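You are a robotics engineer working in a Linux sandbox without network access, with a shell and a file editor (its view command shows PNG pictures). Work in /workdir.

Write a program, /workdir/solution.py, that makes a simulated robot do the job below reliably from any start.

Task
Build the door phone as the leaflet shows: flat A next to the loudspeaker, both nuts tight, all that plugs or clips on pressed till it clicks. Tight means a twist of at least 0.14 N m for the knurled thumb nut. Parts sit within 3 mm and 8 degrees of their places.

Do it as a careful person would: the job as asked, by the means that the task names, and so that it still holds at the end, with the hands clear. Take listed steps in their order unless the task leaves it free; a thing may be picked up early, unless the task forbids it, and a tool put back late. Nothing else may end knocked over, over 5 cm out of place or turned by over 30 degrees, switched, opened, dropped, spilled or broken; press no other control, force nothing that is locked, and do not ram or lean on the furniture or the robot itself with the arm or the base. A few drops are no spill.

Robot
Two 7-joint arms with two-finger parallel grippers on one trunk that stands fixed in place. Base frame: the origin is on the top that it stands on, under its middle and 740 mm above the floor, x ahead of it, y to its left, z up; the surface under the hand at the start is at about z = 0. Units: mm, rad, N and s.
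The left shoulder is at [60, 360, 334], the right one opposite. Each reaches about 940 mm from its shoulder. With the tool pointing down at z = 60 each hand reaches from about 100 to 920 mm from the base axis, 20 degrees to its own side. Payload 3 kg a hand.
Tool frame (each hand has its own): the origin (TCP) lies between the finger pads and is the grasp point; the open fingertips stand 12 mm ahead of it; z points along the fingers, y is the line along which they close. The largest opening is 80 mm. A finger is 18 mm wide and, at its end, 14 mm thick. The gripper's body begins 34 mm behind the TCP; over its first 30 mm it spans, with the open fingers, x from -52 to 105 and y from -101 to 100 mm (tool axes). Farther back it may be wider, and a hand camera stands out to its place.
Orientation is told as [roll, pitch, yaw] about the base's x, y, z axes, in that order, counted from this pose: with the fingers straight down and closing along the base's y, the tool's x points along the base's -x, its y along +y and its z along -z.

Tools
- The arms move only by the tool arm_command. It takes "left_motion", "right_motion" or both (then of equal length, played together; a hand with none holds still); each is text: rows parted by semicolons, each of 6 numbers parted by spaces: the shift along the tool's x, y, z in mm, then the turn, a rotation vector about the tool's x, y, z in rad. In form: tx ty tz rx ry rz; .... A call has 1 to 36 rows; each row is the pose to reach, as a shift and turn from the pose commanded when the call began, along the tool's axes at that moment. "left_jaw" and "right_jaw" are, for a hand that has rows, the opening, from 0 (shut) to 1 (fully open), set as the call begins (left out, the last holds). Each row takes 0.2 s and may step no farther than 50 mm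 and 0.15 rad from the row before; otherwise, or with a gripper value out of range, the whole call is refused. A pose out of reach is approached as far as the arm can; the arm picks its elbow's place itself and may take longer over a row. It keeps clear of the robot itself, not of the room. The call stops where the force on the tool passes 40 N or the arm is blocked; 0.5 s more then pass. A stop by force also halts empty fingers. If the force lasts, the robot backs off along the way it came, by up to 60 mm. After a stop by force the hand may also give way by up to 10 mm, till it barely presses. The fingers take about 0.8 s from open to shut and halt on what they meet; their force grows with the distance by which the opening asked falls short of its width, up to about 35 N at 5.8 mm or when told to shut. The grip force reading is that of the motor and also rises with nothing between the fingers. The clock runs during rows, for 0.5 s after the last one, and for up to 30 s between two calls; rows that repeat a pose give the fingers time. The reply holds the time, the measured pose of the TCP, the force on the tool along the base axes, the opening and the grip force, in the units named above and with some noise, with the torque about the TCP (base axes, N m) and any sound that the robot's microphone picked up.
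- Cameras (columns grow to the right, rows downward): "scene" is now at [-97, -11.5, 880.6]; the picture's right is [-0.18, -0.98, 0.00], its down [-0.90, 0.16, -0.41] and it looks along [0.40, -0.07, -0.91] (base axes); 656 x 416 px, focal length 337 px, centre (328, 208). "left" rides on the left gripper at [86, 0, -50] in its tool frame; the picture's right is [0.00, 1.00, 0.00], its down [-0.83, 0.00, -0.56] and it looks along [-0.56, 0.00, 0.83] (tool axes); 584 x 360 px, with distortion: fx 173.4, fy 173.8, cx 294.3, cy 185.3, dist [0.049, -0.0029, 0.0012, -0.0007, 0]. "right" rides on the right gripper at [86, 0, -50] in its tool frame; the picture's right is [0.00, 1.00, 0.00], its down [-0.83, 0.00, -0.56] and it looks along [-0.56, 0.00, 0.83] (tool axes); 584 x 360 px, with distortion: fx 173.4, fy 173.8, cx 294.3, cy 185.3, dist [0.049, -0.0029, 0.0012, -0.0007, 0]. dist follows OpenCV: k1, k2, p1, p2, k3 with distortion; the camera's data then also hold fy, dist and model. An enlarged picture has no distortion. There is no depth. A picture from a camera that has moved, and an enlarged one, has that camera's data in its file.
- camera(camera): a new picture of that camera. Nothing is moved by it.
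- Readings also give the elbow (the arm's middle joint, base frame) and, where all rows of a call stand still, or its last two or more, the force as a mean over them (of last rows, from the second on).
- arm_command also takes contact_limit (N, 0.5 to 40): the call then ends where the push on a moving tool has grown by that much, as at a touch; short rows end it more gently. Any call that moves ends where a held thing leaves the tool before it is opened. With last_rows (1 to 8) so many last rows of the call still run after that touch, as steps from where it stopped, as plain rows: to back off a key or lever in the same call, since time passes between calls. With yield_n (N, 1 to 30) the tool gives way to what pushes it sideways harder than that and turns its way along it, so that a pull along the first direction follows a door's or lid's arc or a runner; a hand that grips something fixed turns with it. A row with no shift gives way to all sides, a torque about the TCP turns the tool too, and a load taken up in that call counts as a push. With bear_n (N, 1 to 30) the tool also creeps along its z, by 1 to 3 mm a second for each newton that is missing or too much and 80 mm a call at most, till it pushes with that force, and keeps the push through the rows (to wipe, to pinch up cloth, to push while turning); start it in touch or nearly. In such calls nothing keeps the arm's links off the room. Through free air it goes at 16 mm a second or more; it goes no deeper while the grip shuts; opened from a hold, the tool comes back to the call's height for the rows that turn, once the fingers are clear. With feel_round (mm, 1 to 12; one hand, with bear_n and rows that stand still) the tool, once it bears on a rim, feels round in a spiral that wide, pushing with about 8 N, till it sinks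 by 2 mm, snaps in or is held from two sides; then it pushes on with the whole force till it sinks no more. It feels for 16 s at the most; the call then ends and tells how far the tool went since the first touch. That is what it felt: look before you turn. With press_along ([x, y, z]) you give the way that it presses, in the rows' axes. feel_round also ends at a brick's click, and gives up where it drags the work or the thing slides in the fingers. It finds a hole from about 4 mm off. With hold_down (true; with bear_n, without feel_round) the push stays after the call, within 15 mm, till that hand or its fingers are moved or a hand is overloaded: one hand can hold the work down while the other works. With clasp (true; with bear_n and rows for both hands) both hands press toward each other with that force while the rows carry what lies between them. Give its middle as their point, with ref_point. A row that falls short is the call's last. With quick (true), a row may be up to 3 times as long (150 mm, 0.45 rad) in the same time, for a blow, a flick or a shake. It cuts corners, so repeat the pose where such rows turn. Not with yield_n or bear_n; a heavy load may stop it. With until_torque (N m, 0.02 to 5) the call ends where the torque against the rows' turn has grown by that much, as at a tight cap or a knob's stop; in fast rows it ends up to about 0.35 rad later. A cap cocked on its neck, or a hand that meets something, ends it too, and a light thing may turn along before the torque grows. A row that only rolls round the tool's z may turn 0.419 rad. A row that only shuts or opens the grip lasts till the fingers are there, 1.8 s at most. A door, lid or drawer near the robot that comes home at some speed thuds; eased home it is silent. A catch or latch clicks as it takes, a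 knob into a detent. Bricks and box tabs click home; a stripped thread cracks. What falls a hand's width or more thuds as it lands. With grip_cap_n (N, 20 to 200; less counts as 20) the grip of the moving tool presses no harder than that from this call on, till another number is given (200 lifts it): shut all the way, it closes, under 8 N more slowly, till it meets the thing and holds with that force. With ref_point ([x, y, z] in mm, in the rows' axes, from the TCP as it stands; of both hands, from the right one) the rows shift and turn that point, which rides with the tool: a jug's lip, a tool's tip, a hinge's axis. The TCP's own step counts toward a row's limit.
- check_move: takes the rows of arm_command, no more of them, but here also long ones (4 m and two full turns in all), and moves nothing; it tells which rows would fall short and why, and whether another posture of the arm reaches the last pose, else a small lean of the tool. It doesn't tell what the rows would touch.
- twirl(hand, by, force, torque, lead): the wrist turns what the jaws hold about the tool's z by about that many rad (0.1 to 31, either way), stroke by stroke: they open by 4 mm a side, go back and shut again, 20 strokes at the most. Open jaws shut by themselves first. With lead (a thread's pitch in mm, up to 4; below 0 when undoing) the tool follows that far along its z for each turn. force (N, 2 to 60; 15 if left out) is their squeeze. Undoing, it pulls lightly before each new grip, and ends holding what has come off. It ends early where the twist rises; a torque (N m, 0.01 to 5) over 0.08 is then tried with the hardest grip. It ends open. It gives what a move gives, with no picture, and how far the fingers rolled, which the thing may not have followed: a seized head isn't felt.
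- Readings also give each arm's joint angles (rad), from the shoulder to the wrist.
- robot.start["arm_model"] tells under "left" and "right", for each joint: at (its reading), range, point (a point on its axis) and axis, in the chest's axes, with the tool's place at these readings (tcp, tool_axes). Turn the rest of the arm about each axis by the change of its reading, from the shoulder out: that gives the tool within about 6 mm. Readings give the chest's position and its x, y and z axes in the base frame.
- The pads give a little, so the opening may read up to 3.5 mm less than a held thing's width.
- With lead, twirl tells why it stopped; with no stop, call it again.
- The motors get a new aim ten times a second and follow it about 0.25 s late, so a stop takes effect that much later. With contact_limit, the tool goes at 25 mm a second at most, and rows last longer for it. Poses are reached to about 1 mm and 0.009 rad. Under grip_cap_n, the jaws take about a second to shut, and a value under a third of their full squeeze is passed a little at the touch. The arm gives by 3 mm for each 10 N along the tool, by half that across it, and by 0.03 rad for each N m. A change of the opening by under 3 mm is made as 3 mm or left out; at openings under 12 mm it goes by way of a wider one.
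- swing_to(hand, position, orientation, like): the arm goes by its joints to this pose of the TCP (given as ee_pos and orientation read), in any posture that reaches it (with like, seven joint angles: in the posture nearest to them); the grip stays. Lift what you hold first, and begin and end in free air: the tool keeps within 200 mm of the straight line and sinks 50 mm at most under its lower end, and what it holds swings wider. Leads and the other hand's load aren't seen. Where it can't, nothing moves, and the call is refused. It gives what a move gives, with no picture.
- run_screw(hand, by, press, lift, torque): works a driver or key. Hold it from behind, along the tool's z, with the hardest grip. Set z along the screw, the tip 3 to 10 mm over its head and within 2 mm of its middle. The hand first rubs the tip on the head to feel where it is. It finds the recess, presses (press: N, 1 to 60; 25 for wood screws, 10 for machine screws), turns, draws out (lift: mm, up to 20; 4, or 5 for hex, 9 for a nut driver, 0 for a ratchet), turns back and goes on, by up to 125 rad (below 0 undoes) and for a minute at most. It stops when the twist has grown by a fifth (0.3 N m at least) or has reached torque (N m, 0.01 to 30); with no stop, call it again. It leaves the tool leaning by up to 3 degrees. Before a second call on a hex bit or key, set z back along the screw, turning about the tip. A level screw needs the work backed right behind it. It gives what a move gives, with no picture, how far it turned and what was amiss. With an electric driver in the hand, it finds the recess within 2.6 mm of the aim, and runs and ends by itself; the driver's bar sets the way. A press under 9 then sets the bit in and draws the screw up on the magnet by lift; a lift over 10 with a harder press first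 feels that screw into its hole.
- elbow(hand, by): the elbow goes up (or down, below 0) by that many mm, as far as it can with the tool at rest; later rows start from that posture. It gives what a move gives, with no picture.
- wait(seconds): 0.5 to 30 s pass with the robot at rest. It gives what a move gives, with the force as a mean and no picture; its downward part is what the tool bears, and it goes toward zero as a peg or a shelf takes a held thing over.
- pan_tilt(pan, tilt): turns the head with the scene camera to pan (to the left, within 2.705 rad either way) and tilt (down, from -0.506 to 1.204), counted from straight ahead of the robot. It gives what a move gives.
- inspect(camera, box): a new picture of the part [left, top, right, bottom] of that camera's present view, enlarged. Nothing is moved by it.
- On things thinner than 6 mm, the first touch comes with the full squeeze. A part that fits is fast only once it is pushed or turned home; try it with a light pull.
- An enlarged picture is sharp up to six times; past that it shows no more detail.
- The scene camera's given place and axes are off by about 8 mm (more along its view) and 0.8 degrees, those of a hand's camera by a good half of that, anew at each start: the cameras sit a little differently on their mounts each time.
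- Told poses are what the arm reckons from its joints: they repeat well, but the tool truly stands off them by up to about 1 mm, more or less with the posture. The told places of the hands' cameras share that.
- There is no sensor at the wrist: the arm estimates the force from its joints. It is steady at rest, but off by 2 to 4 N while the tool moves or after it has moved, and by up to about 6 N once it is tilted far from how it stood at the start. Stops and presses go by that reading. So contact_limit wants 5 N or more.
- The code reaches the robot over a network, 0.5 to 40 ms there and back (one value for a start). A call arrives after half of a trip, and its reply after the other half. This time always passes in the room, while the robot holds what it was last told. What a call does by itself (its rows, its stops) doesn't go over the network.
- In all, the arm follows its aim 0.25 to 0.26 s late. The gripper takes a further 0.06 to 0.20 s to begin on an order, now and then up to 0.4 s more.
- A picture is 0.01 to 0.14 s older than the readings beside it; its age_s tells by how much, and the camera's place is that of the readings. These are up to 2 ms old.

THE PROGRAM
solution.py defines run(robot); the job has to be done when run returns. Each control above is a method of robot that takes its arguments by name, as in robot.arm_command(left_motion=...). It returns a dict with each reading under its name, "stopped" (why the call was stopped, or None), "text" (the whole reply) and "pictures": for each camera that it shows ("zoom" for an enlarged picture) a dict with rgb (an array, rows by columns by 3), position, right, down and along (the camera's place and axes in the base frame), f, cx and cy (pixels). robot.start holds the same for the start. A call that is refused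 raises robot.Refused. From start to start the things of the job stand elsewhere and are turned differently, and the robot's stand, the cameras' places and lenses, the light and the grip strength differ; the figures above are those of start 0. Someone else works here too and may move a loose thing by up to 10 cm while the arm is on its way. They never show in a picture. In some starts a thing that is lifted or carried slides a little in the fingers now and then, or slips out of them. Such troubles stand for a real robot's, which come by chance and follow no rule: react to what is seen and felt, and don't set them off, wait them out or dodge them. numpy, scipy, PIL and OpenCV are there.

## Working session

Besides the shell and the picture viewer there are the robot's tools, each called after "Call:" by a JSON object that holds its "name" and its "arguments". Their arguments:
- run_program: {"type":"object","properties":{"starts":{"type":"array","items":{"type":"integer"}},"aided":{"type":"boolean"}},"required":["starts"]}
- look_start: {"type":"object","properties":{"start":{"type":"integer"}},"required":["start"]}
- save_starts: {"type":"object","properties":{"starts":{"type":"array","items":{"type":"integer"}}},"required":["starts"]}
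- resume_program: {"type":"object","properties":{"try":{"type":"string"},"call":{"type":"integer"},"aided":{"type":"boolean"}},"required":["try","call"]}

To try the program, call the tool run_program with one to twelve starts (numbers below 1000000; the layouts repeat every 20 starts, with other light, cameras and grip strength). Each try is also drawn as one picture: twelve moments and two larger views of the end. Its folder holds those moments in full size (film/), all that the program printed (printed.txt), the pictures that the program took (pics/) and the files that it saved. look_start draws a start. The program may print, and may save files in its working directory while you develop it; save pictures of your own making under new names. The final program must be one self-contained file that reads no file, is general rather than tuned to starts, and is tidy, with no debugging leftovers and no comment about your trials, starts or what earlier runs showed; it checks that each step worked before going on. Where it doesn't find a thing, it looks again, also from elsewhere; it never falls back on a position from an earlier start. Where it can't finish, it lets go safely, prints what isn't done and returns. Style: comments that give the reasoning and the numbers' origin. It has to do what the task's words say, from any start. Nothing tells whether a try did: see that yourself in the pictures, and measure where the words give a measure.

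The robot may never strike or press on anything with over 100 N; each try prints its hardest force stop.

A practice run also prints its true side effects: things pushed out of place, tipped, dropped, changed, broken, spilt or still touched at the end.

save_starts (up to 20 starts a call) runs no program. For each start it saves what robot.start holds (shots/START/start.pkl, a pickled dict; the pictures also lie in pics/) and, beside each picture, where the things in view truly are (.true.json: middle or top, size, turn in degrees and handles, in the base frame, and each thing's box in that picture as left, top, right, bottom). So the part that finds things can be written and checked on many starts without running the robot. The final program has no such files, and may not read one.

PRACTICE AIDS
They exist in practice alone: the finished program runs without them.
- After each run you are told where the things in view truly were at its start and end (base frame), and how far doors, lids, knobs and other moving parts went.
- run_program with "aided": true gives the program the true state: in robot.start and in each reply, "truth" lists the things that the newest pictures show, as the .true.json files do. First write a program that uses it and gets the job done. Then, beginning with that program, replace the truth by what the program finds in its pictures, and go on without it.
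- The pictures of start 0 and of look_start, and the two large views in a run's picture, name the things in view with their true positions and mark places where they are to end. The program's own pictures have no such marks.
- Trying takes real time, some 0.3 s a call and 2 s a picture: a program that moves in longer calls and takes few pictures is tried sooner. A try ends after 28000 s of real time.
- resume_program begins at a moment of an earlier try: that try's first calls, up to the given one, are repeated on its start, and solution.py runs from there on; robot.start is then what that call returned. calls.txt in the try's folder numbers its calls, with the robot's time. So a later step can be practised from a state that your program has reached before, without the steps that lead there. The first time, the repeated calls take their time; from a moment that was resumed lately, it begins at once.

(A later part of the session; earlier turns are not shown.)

```bash
cd /workdir && cat src/e_arm.py src/f_rig.py
```

```text
# ---------------------------------------------------------------------------
# The arms: joints, bodies, and their distance to things
# ---------------------------------------------------------------------------

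HANDS = {"left": 1, "right": -1}
OTHER = {"left": "right", "right": "left"}
# Link lengths as arm_model gives them, each in the frame of the joint before it.
UPPER_ARM, FOREARM, WRIST = np.array([[82.5, 0, 316], [-82.5, 0, 384], [-88, 0, 207]])
LOWEST = np.array([-2.862, -1.728, -2.862, 0.105, -2.862, -0.576, -3.648])
HIGHEST = np.array([2.862, 1.728, 2.862, 3.037, 2.862, 3.124, 2.077])
FINGERTIP = 12.0  # ahead of the TCP
FULL_OPENING = 80.0


def shoulder(hand):
    return np.array([60.0, 360.0 * HANDS[hand], 334.0])


def about(axis, angles):
    """Rotations about y (axis 1) or z (axis 2), one for each angle."""
    i, j = (axis + 1) % 3, (axis + 2) % 3
    result = np.zeros(np.shape(angles) + (3, 3))
    result[..., axis, axis] = 1
    result[..., i, i] = result[..., j, j] = np.cos(angles)
    result[..., j, i] = np.sin(angles)
    result[..., i, j] = -np.sin(angles)
    return result


def wrapped(angle):
    return (angle + np.pi) % (2 * np.pi) - np.pi


def mirrored(hand, joints):
    """The left arm counts its joints 1, 3, 5 and 7 the other way round."""
    return joints * np.array([-HANDS[hand], 1] * 4)[:7]


def postures(hand, tool, count=72):
    """All joint angles that reach this pose, sampled along the last joint's range."""
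    q7 = np.linspace(LOWEST[6], HIGHEST[6], count)
    wrist = tool[:3, :3] @ about(2, HANDS[hand] * q7)
    span = tool[:3, 3] - wrist @ WRIST - shoulder(hand)
    upper, fore = np.linalg.norm(UPPER_ARM), np.linalg.norm(FOREARM)
    stretched = np.arctan2(UPPER_ARM[0], UPPER_ARM[2]) - np.arctan2(FOREARM[0], FOREARM[2])
    found = []
    with np.errstate(invalid="ignore"):
        q4 = stretched + np.arccos(((span ** 2).sum(1) - upper ** 2 - fore ** 2) / (2 * upper * fore))
        in_forearm = about(1, -q4) @ UPPER_ARM + FOREARM
        in_wrist = np.einsum("nji,nj->ni", wrist, span)
        swing = np.arccos(in_forearm[:, 2] / np.hypot(in_wrist[:, 0], in_wrist[:, 2]))
        for side in (1, -1):
            q6 = wrapped(side * swing - np.arctan2(in_wrist[:, 0], in_wrist[:, 2]) - 1.3) + 1.3
            bent = np.einsum("nij,nj->ni", about(1, q6), in_wrist)
            q5 = wrapped(np.arctan2(0, in_forearm[:, 0]) - np.arctan2(bent[:, 1], bent[:, 0]))
            top = wrist @ about(1, -q6) @ about(2, -q5) @ about(1, -q4)
            for lean in (1, -1):
                found.append(np.c_[np.arctan2(lean * top[:, 1, 2], lean * top[:, 0, 2]),
                                   lean * np.arccos(np.clip(top[:, 2, 2], -1, 1)),
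                                   np.arctan2(lean * top[:, 2, 1], -lean * top[:, 2, 0]),
                                   q4, q5, q6, -HANDS[hand] * q7])
        joints = mirrored(hand, np.vstack(found))
        return joints[((joints >= LOWEST) & (joints <= HIGHEST)).all(1)]


def beads(start, end, count, radius):
    """A row of balls, as (x, y, z, radius)."""
    return np.c_[np.linspace(start, end, count), np.full(count, radius)]


def carried(origins, axes, balls):
    """Balls given in a link's frame, for many placings of that link."""
    centres = origins[..., None, :] + balls[..., :3] @ np.swapaxes(axes, -1, -2)
    return np.concatenate([centres, np.broadcast_to(balls[..., 3:], centres.shape[:-1] + (1,))], -1)


# The gripper's body, the block on its back and its camera, as the other hand's camera shows them.
GRIPPER_BODY = np.vstack([beads([x, -91, z], [x, 91, z], 11, 12) for x in (-11, 11) for z in (-46, -85)]
                         + [beads([-40, y, -58], [-40, y, -74], 2, 14) for y in (-6, 6)]
                         + [beads([88, 0, -67], [88, 0, -67], 1, 21), beads([40, 0, -90], [65, 0, -78], 2, 10)])


# A finger from its tip back to the body, as (z, inner face, outer face, half width); y counts from the pad.
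FINGER = ((12, 0, 14, 9), (6, 0, 15, 9), (0, 0, 15, 9), (-6, 0, 15, 9), (-12, 9, 19, 10), (-22, 14, 26, 10),
          (-34, 12, 26, 10))
# Points 3 mm apart on the finger's end, and round each section farther back.
FINGER_POINTS = np.array([[x * half, inner + y * (outer - inner), z, 0] for z, inner, outer, half in FINGER
                          for x in np.linspace(-1, 1, 7 if z == FINGERTIP else 4)
                          for y in np.linspace(0, 1, 6 if z == FINGERTIP else 4)
                          if z == FINGERTIP or abs(x) == 1 or y in (0, 1)])


def finger_balls(opening):
    one = FINGER_POINTS + np.multiply.outer(opening, [[0, 0.5, 0, 0]])
    return np.concatenate([one, one * [1, -1, 1, 1]], -2)


def finger_blocks(opening):
    return [block((2 * half, outer - inner), low, high, (0, side * (opening + inner + outer) / 2))
            for side in (-1, 1) for low, high, inner, outer, half in ((-6, 12, 0, 15, 9), (-34, -6, 4, 26, 10))]


def finger_shape(opening):
    faces = []
    for side in (-1, 1):
        items = ["dark"]
        for z, inner, outer, half in FINGER[::-1]:
            items += [rect(2 * half, outer - inner, z, (0, side * (opening + inner + outer) / 2)), "dark"]
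        faces += sweep(*items)
    return Shape(faces, spacing=50)


def placed_balls(frame, balls):
    return carried(frame[..., :3, 3], frame[..., :3, :3], balls)


def arm_balls(hand, joints):
    """For rows of joint angles: balls round the upper arm, the forearm and the wrist; and the tool."""
    q = mirrored(hand, np.atleast_2d(joints))
    root = np.broadcast_to(shoulder(hand), (len(q), 3))
    turret = about(2, q[:, 0])
    upper = turret @ about(1, q[:, 1]) @ about(2, q[:, 2])
    elbow = root + upper @ UPPER_ARM
    fore = upper @ about(1, q[:, 3])
    pivot = elbow + fore @ FOREARM
    twisted = fore @ about(2, q[:, 4])
    wrist = twisted @ about(1, q[:, 5])
    tools = np.tile(np.eye(4), (len(q), 1, 1))
    tools[:, :3, 3], tools[:, :3, :3] = pivot + wrist @ WRIST, wrist @ about(2, q[:, 6])
    inner = np.concatenate([carried(root, turret, beads([0, -70, 0], [0, 70, 0], 3, 58)),
                            carried(root, upper, beads([0, 0, 70], [0, 0, 210], 3, 58))], 1)
    middle = np.concatenate([carried(elbow, fore, beads([0, -55, 0], [0, 55, 0], 3, 58)),
                             carried(elbow, fore, beads([-82, 0, 90], [-82, 0, 170], 2, 58)),
                             carried(pivot, twisted, beads([0, 70, -160], [0, 85, -70], 3, 32))], 1)
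    outer = np.concatenate([carried(pivot, twisted, beads([0, 0, 0], [0, 75, 0], 2, 52)),
                            carried(pivot, wrist, beads([-88, 0, -10], [-88, 0, 75], 3, 46))], 1)
    return inner, middle, outer, tools


# The camera's pole, and the arms' fixed columns, which are wider at the foot.
TRUNK = np.vstack([beads([0, 0, 0], [0, 0, 700], 15, 45)]
                  + [beads([55, 360 * side, 20], [55, 360 * side, 90], 2, 88) for side in HANDS.values()]
                  + [beads([60, 360 * side, 160], [60, 360 * side, 280], 3, 62) for side in HANDS.values()])


def ball_gap(a, b):
    """Least gap between two sets of balls, for each placing."""
    apart = np.linalg.norm(a[..., :, None, :3] - b[..., None, :, :3], axis=-1)
    return (apart - a[..., :, None, 3] - b[..., None, :, 3]).min((-1, -2))


class Blocks:
    """Boxes and cylinders that the robot has to keep off: (frame, size, is round)."""

    def __init__(self, blocks):
        self.blocks = [(inverse(frame), np.divide(size, 2), is_round) for frame, size, is_round in blocks]

    @staticmethod
    def distance(points, back, half, is_round):
        x, y, z = np.abs(back[:3, :3] @ points.T + back[:3, 3:])
        beyond = np.array([np.hypot(x, y) - half[0], z - half[2]] if is_round else [x - half[0], y - half[1], z - half[2]])
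        return np.sqrt((np.maximum(beyond, 0) ** 2).sum(0)) + np.minimum(beyond.max(0), 0)

    def gaps(self, balls, enough=60.0):
        """Each ball's gap to the nearest block; wider gaps than are enough aren't told apart."""
        points = balls[..., :3].reshape(-1, 3)
        low, high = points.min(0), points.max(0)
        middle, span = (low + high) / 2, (high - low) / 2
        reach = enough + balls[..., 3].max()
        least = np.full(len(points), reach)
        for back, half, is_round in self.blocks:
            if (np.abs(place(back, middle)) - np.abs(back[:3, :3]) @ span - half < reach).all():
                least = np.minimum(least, self.distance(points, back, half, is_round))
        return least.reshape(balls.shape[:-1]) - balls[..., 3]

    def gap(self, balls, enough=60.0):
        return self.gaps(balls, enough).min(-1)


def as_balls(points):
    return np.c_[points, np.zeros(len(points))]


def shortfall(value, wanted):
    """0 from the wanted value on, 1 at nothing."""
    return np.maximum(0, 1 - value / wanted) ** 2


def body_gaps(hand, joints):
    """For rows of joint angles: the arm's balls, its tools, and how far it keeps off the robot itself."""
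    inner, middle, outer, tools = arm_balls(hand, joints)
    gripper = placed_balls(tools, np.vstack([GRIPPER_BODY, beads([0, -50, 0], [0, 50, 0], 2, 15)]))
    # The controller stops at about 10 mm by these balls, but at up to 50 mm between wrist and shoulder.
    gaps = np.min([ball_gap(outer, inner) - 35, ball_gap(gripper, inner) - 10,
                   ball_gap(np.concatenate([outer, gripper], 1), TRUNK) - 10], 0)
    return np.concatenate([inner, middle, outer, gripper], 1), tools, gaps


def best_posture(hand, tool, room, other_arm, near=None):
    """The most relaxed posture for this pose, as (cost, joints); the cost is infinite if there is none."""
    joints = postures(hand, tool)
    # The controller gets stuck with the upper arm or forearm rolled over, and in a fully folded arm.
    joints = joints[(np.abs(joints[:, [2, 4]]) < 1.9).all(1) & (joints[:, 3] < 2.93)]
    margins = np.minimum(joints - LOWEST, HIGHEST - joints)
    costs = (3 * shortfall(margins, 0.35).sum(1) + 0.3 * joints[:, 2] ** 2 + 0.15 * joints[:, 4] ** 2
             + 6 * np.maximum(joints[:, 3] - 2.45, 0) ** 2 + 3 * shortfall(joints[:, 3], 1.1))
    ranks = costs if near is None else costs + (joints - near) ** 2 @ ([0.1] * 6 + [0.02])
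    order = np.argsort(ranks)[:6]
    if not len(order):
        return np.inf, None
    balls, _, gaps = body_gaps(hand, joints[order])
    links = balls[:, :-len(GRIPPER_BODY) - 2]
    gaps = np.min([gaps, room.gap(links) - 10, ball_gap(balls, other_arm) - 10], 0)
    crowding = np.where(gaps > 0, 2 * shortfall(gaps, 40), np.inf)
    best = np.argmin(ranks[order] + crowding)
    return costs[order[best]] + crowding[best], joints[order[best]]


# ---------------------------------------------------------------------------
# Moving the robot and taking its pictures
# ---------------------------------------------------------------------------

SWING_HEIGHT = 150.0  # a swing may sink by 50 mm, and the tallest part is 61 mm high
STANDOFF = 45.0  # from where a hand takes its last look before it grips
FAST, SLOW = 45.0, 3.0  # mm a row; a touch at the slow pace stays far under 100 N
TOUCH = 7.0  # N; the force reading wanders by up to 4 N while the arm moves
PARKED = {hand: pose([360, 400 * side, 600], DOWN) for hand, side in HANDS.items()}


class Trouble(Exception):
    """A step didn't go as planned."""


def told_frame(picture):
    axes = np.c_[picture["right"], picture["down"], picture["along"]]
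    return pose(picture["position"], Rotation.from_matrix(axes).as_matrix())


def backed_off(tool, distance):
    return shifted(tool, -distance * tool[:3, 2])


def raised(tool, height):
    """The tool drawn back along its fingers to at least that height."""
    return backed_off(tool, max(height - tool[2, 3], 0) / max(-tool[2, 2], 0.6))


class Rig:
    """The robot, with what it last read and what its hands hold."""

    def __init__(self, robot, scene):
        self.robot, self.scene, self.reading = robot, scene, robot.start
        self.held = None
        self.clicks = 0
        self.lenses = {name: robot.start["pictures"][name] for name in ("scene", *HANDS)}
        self.told_mounts = {hand: inverse(self.tool(hand)) @ told_frame(self.lenses[hand]) for hand in HANDS}
        self.corrections = {hand: np.eye(4) for hand in HANDS}  # of the cameras' mounts, in the tool's frame

    def call(self, name, **arguments):
        try:
            reply = getattr(self.robot, name)(**arguments)
        except self.robot.Refused as refusal:
            raise Trouble(f"{name} was refused: {refusal}") from refusal
        if "left_ee_pos" in reply:
            self.reading = reply
        self.clicks += "snap" in reply["text"]
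        return reply

    def tool(self, hand):
        axes = Rotation.from_euler("xyz", self.reading[hand + "_orientation"]).as_matrix() @ DOWN
        return pose(self.reading[hand + "_ee_pos"], axes)

    def joints(self, hand):
        return np.array(self.reading[hand + "_joint angles"])

    def opening(self, hand):
        return self.reading[hand + "_gripper_width"]

    def force(self, hand):
        return np.array(self.reading[hand + "_wrist_force"])

    def check_hold(self):
        part = self.held
        if part and self.opening(part.hand) < part.width - min(3, part.width / 2):
            self.held = None
            raise Trouble(f"the {part.kind.name} slipped out of the fingers")

    def rows(self, hand, steps, opening=None, **options):
        if opening is not None:
            options[hand + "_jaw"] = float(np.clip(opening / FULL_OPENING, 0, 1))
        options[hand + "_motion"] = ";".join(" ".join(f"{x:.4f}" for x in step) for step in steps)
        reply = self.call("arm_command", **options)
        self.check_hold()
        return reply

    def grip(self, hand, opening):
        """Set the jaws and wait for them."""
        self.rows(hand, np.zeros((3, 6)), opening)

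    def slide(self, hand, target, pace=FAST, **options):
        """Go straight toward a pose; tells whether a force stopped the hand on its way."""
        for _ in range(4):
            way = step_between(self.tool(hand), target)
            count = int(max(np.linalg.norm(way[:3]) / pace, np.linalg.norm(way[3:]) / 0.14)) + 1
            reply = self.rows(hand, [way * (k + 1) / count for k in range(min(count, 36))], **options)
            if reply["stopped"] or count <= 36:
                break
        return bool(reply["stopped"])

    def move(self, hand, target, pace=FAST, **options):
        """Go straight to a pose through free air."""
        stopped = self.slide(hand, target, pace, **options)
        miss = step_between(self.tool(hand), target)
        if stopped or np.linalg.norm(miss[:3]) > 5 or np.linalg.norm(miss[3:]) > 0.05:
            raise Trouble(f"the {hand} hand didn't get to {target[:3, 3].round()}")

    def feel(self, hand, target, limit=TOUCH):
        """Go slowly toward a pose; tells whether the hand touched something."""
        return self.slide(hand, target, SLOW, contact_limit=limit)

    def posture(self, hand, tool, room, near=None, other=None):
        """(cost, joints) for a pose, with the other arm parked unless its joints are given."""
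        other_arm = parked_balls(OTHER[hand]) if other is None else body_gaps(OTHER[hand], other)[0][0]
        return best_posture(hand, tool, room, other_arm, near)

    def load_balls(self, hand):
        """The fingers and what they hold, in the tool's frame."""
        balls = beads([0, -55, 0], [0, 55, 0], 5, 14)
        if self.held and self.held.hand == hand:
            balls = np.vstack([balls, as_balls(place(inverse(self.held.hold), self.held.kind.shape.points[::20]))])
        return balls

    def swing_is_clear(self, hand, start, end, room):
        balls, tools, _ = body_gaps(hand, np.linspace(start, end, 14))
        gaps = room.gap(np.concatenate([balls, placed_balls(tools, self.load_balls(hand))], 1))
        return gaps.min() > min(30, gaps[0] - 3, gaps[-1] - 3)

    def swing(self, hand, tool, joints):
        angles = Rotation.from_matrix(tool[:3, :3] @ DOWN).as_euler("xyz")
        reply = self.call("swing_to", hand=hand, position=tool[:3, 3].tolist(), orientation=angles.tolist(),
                          like=joints.tolist())
        self.check_hold()
        if reply["stopped"]:
            raise Trouble(f"the {hand} arm was stopped in a swing")

    def travel(self, hand, target, other=None):
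        """Up, over by a swing of the joints, and down to a pose in free air."""
        if other is None:
            self.park(OTHER[hand])
        self.swing_over(hand, target, other)

    def swing_over(self, hand, target, other):
        # Parts that weren't seen yet may stand anywhere on the table.
        room = Blocks(self.scene.blocks() + [block((4000, 4000), 0, 40)])
        if self.tool(hand)[2, 3] < SWING_HEIGHT - 5:
            self.slide(hand, raised(self.tool(hand), SWING_HEIGHT))
        for route in self.routes(hand, target):
            stops = [self.joints(hand)]
            for tool in route:
                cost, joints = self.posture(hand, tool, room, None if tool is route[-1] else stops[-1], other)
                if cost == np.inf or not self.swing_is_clear(hand, stops[-1], joints, room):
                    break
                stops.append(joints)
            else:
                try:
                    for tool, joints in zip(route, stops[1:]):
                        self.swing(hand, tool, joints)
                except Trouble as trouble:
                    if isinstance(trouble.__cause__, self.robot.Refused):
                        continue
                    raise
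                if route[-1][2, 3] > target[2, 3] + 1:
                    self.move(hand, target)
                return
        raise Trouble(f"the {hand} arm finds no way to {target[:3, 3].round()}")

    def routes(self, hand, target):
        """Ever longer ways to a pose: direct, higher up, and round by the front of the shoulder."""
        here, end = self.tool(hand), raised(target, SWING_HEIGHT)
        yield [end]
        for height in (230, 340):
            yield [raised(here, height), end]
            yield [raised(target, height), end]
            yield [raised(here, height), raised(target, height), end]
        for height in (250, 400):
            yield [pose([440, 200 * HANDS[hand], height], DOWN), end]
            yield [raised(here, height), pose([440, 200 * HANDS[hand], height], DOWN), raised(target, height), end]

    def park(self, hand):
        if np.linalg.norm(self.tool(hand)[:3, 3] - PARKED[hand][:3, 3]) > 10:
            self.swing_over(hand, PARKED[hand], self.joints(OTHER[hand]))

    def camera_mount(self, hand):
        return self.corrections[hand] @ self.told_mounts[hand]

    def view(self, camera, point, half):
        """An enlarged picture that reaches so many mm above and below that point."""
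        lens = self.lenses[camera]
        whole = View(lens, self.tool(camera) @ self.camera_mount(camera) if camera in HANDS else told_frame(lens))
        # Enlarging past six times shows no more.
        zoom = np.clip(whole.size[1] / (2 * half * whole.scale(point)), 1, 6)
        size = whole.size / zoom
        corner = np.clip(whole.project(point) - size / 2, 0, whole.size - size)
        box = np.round(np.r_[corner, corner + size]).astype(int).tolist()
        picture = self.call("inspect", camera=camera, box=box)["pictures"]["zoom"]
        if camera not in HANDS:
            return View(picture, told_frame(picture))
        tool = self.tool(camera)
        view = View(picture, tool @ self.corrections[camera] @ inverse(tool) @ told_frame(picture))
        view.screens = [(finger_shape(self.opening(hand)), self.tool(hand)) for hand in HANDS
                        if np.linalg.norm(self.tool(hand)[:3, 3] - tool[:3, 3]) < 150]
        return view


@functools.lru_cache(maxsize=None)
def parked_balls(hand):
    joints = best_posture(hand, PARKED[hand], Blocks([TABLE]), TRUNK)[1]
    return body_gaps(hand, joints)[0][0]
```

```bash
cd /workdir && cat src/g_setup.py src/h_find.py
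```

```text
# ---------------------------------------------------------------------------
# Finding the chassis and calibrating the hands' cameras on it
# ---------------------------------------------------------------------------


def yawed(frame, angle):
    return pose(frame[:3, 3], turn(EZ * angle) @ frame[:3, :3])


def track(shape, frame, view, reach, height=0.5):
    """Find a level thing again within so many mm to the side and in height."""
    cell = max(0.65, reach / 45)
    lifts = np.arange(-(height // 2.5), height // 2.5 + 1) * 2.5
    turns = np.arange(-(reach // (4 * cell)), reach // (4 * cell) + 1) * 0.011 * cell
    frames = [shifted(yawed(frame, angle), lift * EZ) for angle in turns for lift in lifts]
    slack = leeway(frame, np.eye(3), [3, 3, height], [0.003 * height, 0.003 * height, 0.02])
    fits = [fit_edges(shape, start, [view], slack, (2.5, 1.2, 0.7))
            for _, start in best_placings(shape, view, frames, grid_shifts(reach, 1.25 * cell), 3, cell)]
    return max(fits, key=lambda fit: fit.found)


def spot(shape, view, guess, reach):
    """The best (score, frame) for a big level thing within reach (x, y) of a guess and turned by up to 17 degrees."""
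    found = []
    for x, y in itertools.product(*(np.arange(-extent, extent + 1, 70) for extent in reach)):
        frames = [shifted(yawed(guess, angle), [x, y, 0]) for angle in np.arange(-0.3, 0.31, 0.03)]
        found += best_placings(shape, view, frames, grid_shifts(36, 2), 1, cell=1.0)
    return max(found, key=lambda item: item[0])


def find_bench(rig):
    """The chassis and the leaflet behind it as the scene camera sees them, good to about 15 mm."""
    scene, ahead = rig.scene, pose([340, 0, BOARD_TOP], turn(-EZ * np.pi / 2))
    for pan in (None, 0.0, 0.4, -0.4):
        if pan is not None:
            rig.call("pan_tilt", pan=pan, tilt=1.1)
            rig.lenses["scene"] = rig.call("camera", camera="scene")["pictures"]["scene"]
        score, chassis = spot(FIXTURE, rig.view("scene", ahead[:3, 3] + 40 * EX, 300), ahead, (140, 210))
        if score > 0.4:
            scene.chassis, behind = chassis, chassis @ pose([0, BOARD_MIDDLE[1] + BOARD_SIZE[1] / 2, -BOARD_TOP])
            view = rig.view("scene", place(behind, [0, 50, 90]), 230)
            score, scene.leaflet = spot(LEAFLET, view, behind, (0, 140))
            if score > 0.3:
                return
    raise Trouble("the chassis or the leaflet isn't in sight")


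def aimed(rig, hand, point, distance, axes, angle):
    """The tool's pose that puts the point so far from its camera, at that angle to the fingers."""
    sight = np.array([-np.sin(angle), 0, np.cos(angle)])
    return pose(point - axes @ (rig.camera_mount(hand)[:3, 3] + distance * sight), axes)


def solve_mounts(rig, sightings):
    """Camera mounts and the chassis' place that best explain all sightings."""
    first = rig.scene.chassis
    first = pose([*first[:2, 3], BOARD_TOP], frame_along(EZ, first[:3, 1]))

    def unpacked(x):
        mounts = {hand: nudged(rig.told_mounts[hand], step) @ inverse(rig.told_mounts[hand])
                  for hand, step in zip(HANDS, (x[:6], x[6:12]))}
        return mounts, nudged(first, x[12:])

    # A mount is off by about 4 mm and 0.5 degrees; the chassis lies level on the board.
    spread = np.r_[np.tile([4, 4, 4, 0.008, 0.008, 0.008], 2), 30, 30, 0.3, 0.001, 0.001, 0.1]

    def misfit(x):
        corrections, chassis = unpacked(x)
        return np.concatenate([x / spread] + [weight @ step_between(seen, inverse(tool @ corrections[hand]) @ chassis)
                                              for hand, tool, seen, weight in sightings])

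    solution = least_squares(misfit, np.zeros(18), x_scale=spread, loss="soft_l1", f_scale=2)
    rig.corrections, rig.scene.chassis = unpacked(solution.x)


def calibrate(rig, hand, sightings):
    """Look at both ends of the chassis, from far and near and from three sides."""
    scene, good = rig.scene, 0
    room = Blocks(scene.blocks())
    # (distance, angle of sight, turn of the hand, end of the chassis)
    looks = ((300, 0.45, 0, 0), (190, 0.6, 1, 1), (190, 0.6, 0, -1), (280, 0.45, -1, 1), (190, 0.6, -1, -1))
    for distance, angle, side, end in looks:
        options = []
        for along, lean, extra in itertools.product((70, 30, -20), (0, 0.25), (0, 0.35, -0.35)):
            point = place(scene.chassis, [along * end, 0, 16])
            yaw = side * HANDS[hand] * np.pi / 2 + extra
            tool = aimed(rig, hand, point, distance, turn(EZ * yaw) @ turn(EY * lean) @ DOWN, angle)
            cost = rig.posture(hand, tool, room)[0] + (70 - along) / 50 + lean + abs(extra)
            options.append((cost, point, tool))
        cost, point, tool = min(options, key=lambda option: option[0])
        if cost == np.inf:
            continue
        try:
            rig.travel(hand, tool)
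        except Trouble:
            continue
        view = rig.view(hand, point, 0.3 * distance)
        fit = track(assembly(scene.seated), scene.chassis, view, *((24, 5) if good else (60, 8)))
        if fit.found > 0.55:
            # The arm itself stands off its told pose by about 0.4 mm and 0.002 rad.
            doubt = np.linalg.inv(fit.information + 1e-3 * np.eye(6)) + np.diag([0.4] * 3 + [0.002] * 3) ** 2
            tool = rig.tool(hand)
            sightings.append((hand, tool, inverse(tool @ rig.corrections[hand]) @ fit.frame,
                              np.linalg.cholesky(np.linalg.inv(doubt)).T))
            solve_mounts(rig, sightings)
            good += 1
    if good < 3:
        raise Trouble(f"the {hand} camera couldn't be calibrated on the chassis")


def survey_view(rig, hand, offset=(0, 0)):
    """One picture from above of this hand's half of the board, the table round it and the whole chassis."""
    middle = place(rig.scene.chassis, [-190 * HANDS[hand], 40, -BOARD_TOP]) + [*offset, 0]
    axes = turn(EY * 0.35) @ DOWN
    rig.travel(hand, pose(middle + [0, 45 * HANDS[hand], 400] - axes @ rig.camera_mount(hand)[:3, 3], axes))
    tiles = [rig.view(hand, middle + [dx, dy, 0], 122) for dx in (-115, 105) for dy in (-235, 0, 235)]
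    return mosaic(tiles, middle, (235, 390))


# ---------------------------------------------------------------------------
# Finding the parts
# ---------------------------------------------------------------------------


def grounded(kind, axes):
    """The frame of a part with these axes that stands on z = 0 with its middle over the origin."""
    return pose(np.r_[-axes[:2] @ kind.shape.middle, -(kind.shape.corners @ axes[2]).min()], axes)


@functools.lru_cache(maxsize=None)
def attitudes(kind, leaning):
    """The ways in which a part can lie on a level top, or lean on something."""
    ups = np.array(kind.rests)
    if leaning and kind.symmetry == 0:
        ups = about(1, np.linspace(0, np.pi, 13)) @ EZ
    elif leaning:
        ups = spread_directions(130)
        ups = ups[(ups[:, 1] >= 0) | (kind.symmetry == 1)]
        # The cover is too broad to end up on edge.
        ups = ups[(ups[:, 2] > 0.93) | (kind is not COVER)]
    # Steps in yaw move the part's rim by about 5 mm.
    turns = 24 if leaning and kind is not COVER else max(36, int(kind.shape.radius * 1.2))
    frames = []
    for up in ups:
        count = turns if abs(up[2]) < 0.99 else turns // kind.symmetry if kind.symmetry else 1
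        frames += [grounded(kind, turn(EZ * 2 * np.pi * k / turns) @ shortest_turn(up, EZ)) for k in range(count)]
    return np.array(frames)


def turned_about(frame, point, vector):
    return pose(point + turn(vector) @ (frame[:3, 3] - point), turn(vector) @ frame[:3, :3])


def sharpened(shape, view, frame):
    """A coarse guess, improved by trying the attitudes and places round it."""
    for angle in (0.14, 0.07):
        vectors = np.array(list(itertools.product((0, -1, 1), repeat=3))) * min(angle, 3 / shape.radius)
        frames = [turned_about(frame, place(frame, shape.middle), vector) for vector in vectors]
        frame = best_placings(shape, view, frames, grid_shifts(2.1, 0.7), 1)[0][1]
    return frame


def judged(kind, frame, views, slack):
    """The part fitted to the pictures from that first guess, scored by its edges and its paints."""
    fit = fit_edges(kind.shape, frame, views, slack, (2.0, 1.2, 0.7))
    # A side that shows few edges fits almost anything, so few edges count for less.
    doubt = 3 * kind.shape.radius
    edges = (fit.found * fit.length + 0.3 * doubt) / (fit.length + doubt)
    painted = stencil_scores(kind.shape, views[0], fit.frame[None], grid_shifts(1, 0.5), 0.65).max()
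    part = Part(kind, fit.frame, (edges + painted) / 2, views); part.found, part.painted = edges, painted
    return part


def lowered(kind, frame, view, level):
    """The frame slid along the line of sight, so that its picture stays the same, till it touches that level."""
    sight = place(frame, kind.shape.middle) - view.eye
    return shifted(frame, sight * (level - place(frame, kind.shape.corners)[:, 2].min()) / sight[2])


def nearest_rest(kind, frame):
    """Which of the part's ways of lying is nearest to this frame: (its number, the direction that is up in it)."""
    rests = list(enumerate(kind.rests))
    if kind.symmetry == 2:
        rests += [(number, rest * [-1, -1, 1]) for number, rest in rests]
    if kind.symmetry == 0:
        rests = [(number, rest if rest[2] else unit(frame[2, :3] * [1, 1, 0])) for number, rest in rests]
    return max(rests, key=lambda rest: rest[1] @ frame[2, :3])


def settled(scene, kind, frame, views):
    """The part fitted freely, or, if that does about as well, as lying flat on the board or the table."""
    free = judged(kind, frame, views, leeway(frame, np.eye(3), [4, 4, 3], [0.15] * 3))
    number, up = nearest_rest(kind, free.frame)
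    tilt, options = angle_between(up, free.frame[2, :3]), [free]
    # A free fit always gains a little by chance, and most parts lie in their usual way.
    free.score -= 0.04 if tilt > 0.13 else 0.08
    if tilt < 0.35:
        flat = turned_about(free.frame, free.middle, turn_vector(shortest_turn(free.frame[:3, :3] @ up, EZ)))
        for level in (0, BOARD_TOP):
            start = lowered(kind, flat, views[0], level)
            # On the board its middle has to be over it; on the table no part of it may be in the board.
            if (scene.level(place(start, kind.shape.middle), 3) if level
                    else not scene.level(place(start, kind.shape.corners), -5).any()):
                options.append(judged(kind, start, views, leeway(start, np.eye(3), [3, 3, 0.4], [0.001, 0.001, 0.1])))
    part = max(options, key=lambda option: option.score)
    part.score -= 0.04 * (number > 0)
    return part


def showing(views, point, margin):
    """The views that show the point with so many mm to spare, the nearest first."""
    return sorted((view for view in views if view.inside(view.project(point), margin * view.scale(point))),
                  key=lambda view: np.linalg.norm(view.eye - point))


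def paint_area(view, paint, point, radius):
    """Square millimetres of that paint near the point that nothing known explains."""
    maps, shrink = view.cues(point, 0.65)
    scale = view.scale(point) * shrink
    (left, top), reach = (view.project(point) * shrink).astype(int) + MARGIN, int(radius * scale)
    patch = maps[EDGE_WAYS + PAINT_NUMBER[paint], max(top - reach, 0):top + reach, max(left - reach, 0):left + reach]
    return cv2.erode(np.uint8(patch > 0.6), np.ones((3, 3))).sum() / scale ** 2


def sightings_of(scene, kind, views, spots, pitch, leaning):
    """The likeliest places of that kind of part round these spots, each fitted."""
    radius, guesses = kind.shape.radius, []
    step = 2.5 if leaning or radius > 40 else 1.5
    for spot in spots:
        middle = spot + 12 * EZ
        for view in showing(views, middle, -pitch / 2)[:1]:
            if paint_area(view, kind.paint, middle, pitch / 2 + (0 if leaning else 0.6 * radius)) > 8:
                frames = attitudes(kind, leaning) + pose(spot) - np.eye(4)
                shifts = grid_shifts(pitch / 2 + 1, step)
                guesses += [(*guess, view) for guess in best_placings(kind.shape, view, frames, shifts, 6, step / 2.3)]
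    parts, tried = [], []
    for score, frame, view in sorted(guesses, key=lambda guess: -guess[0]):
        middle = place(frame, kind.shape.middle)
        rivals = [up for other, up in tried if np.linalg.norm(middle - other) < 12]
        # Each place gets a few fits, in attitudes that differ.
        if (score > 0.28 and len(rivals) < 4 and all(up @ frame[:3, 2] < 0.97 for up in rivals)
                and len(tried) < 4 * (len(kind.seats) + 1)):
            tried.append((middle, frame[:3, 2]))
            parts.append(settled(scene, kind, sharpened(kind.shape, view, frame) if leaning else frame, [view]))
    return parts


def overlap(one, other):
    """Do two parts claim the same space?"""
    def inside(part, host):
        points = as_balls(place(part.frame, part.kind.shape.points[::5]))
        return (Blocks(placed_blocks(host.frame, host.kind.blocks)).gaps(points) < 1).mean()
    return max(inside(one, other), inside(other, one)) > 0.15


def search(scene, views, wanted, centre, reach, known=(), anywhere=False):
    """Look for parts of the wanted kinds, within reach (x, y) of a place, apart from the known ones."""
    pitch = 36
    spots = centre + grid_shifts(max(reach), pitch)
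    spots = [np.r_[spot[:2], scene.level(spot)] for spot in spots if (np.abs(spot - centre)[:2] <= reach).all()]
    fixed = [(LEAFLET, scene.leaflet)] + [(kind.shape, scene.seat_frame(seat)) for kind, seat in scene.seated]
    found = []; search.doubtful = []
    # The most telling parts come first, so that what they cover can't mislead the search for the rest.
    for kind in (*PLATES, FOB, SPEAKER, CAMERA, COVER, BEZEL, HOOD, NUT, PUSH):
        count, sightings = wanted.count(kind), []
        # A poor match of a part lying flat may be a good one of that part leaning.
        for leaning, least in ((False, 0.6), (True, 0.42)):
            if not count:
                break
            # Nests and sockets could pass for the dark parts; the vivid ones may stand in them.
            fixture = [(FIXTURE, scene.chassis)] if kind.paint in ("dark", "steel") and not anywhere else []
            for view in views:
                view.explain(fixed + fixture + view.screens + [(p.kind.shape, p.frame) for p in [*known, *found]])
            sightings += sightings_of(scene, kind, views, spots, pitch, leaning)
            for part in sorted(sightings, key=lambda part: -part.score):
                if count and part.score > least and not any(overlap(part, other) for other in [*known, *found]):
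                    found.append(part)
                    count -= 1
        search.doubtful += sightings
    for view in views:
        view.forget_cues()
    return found
```

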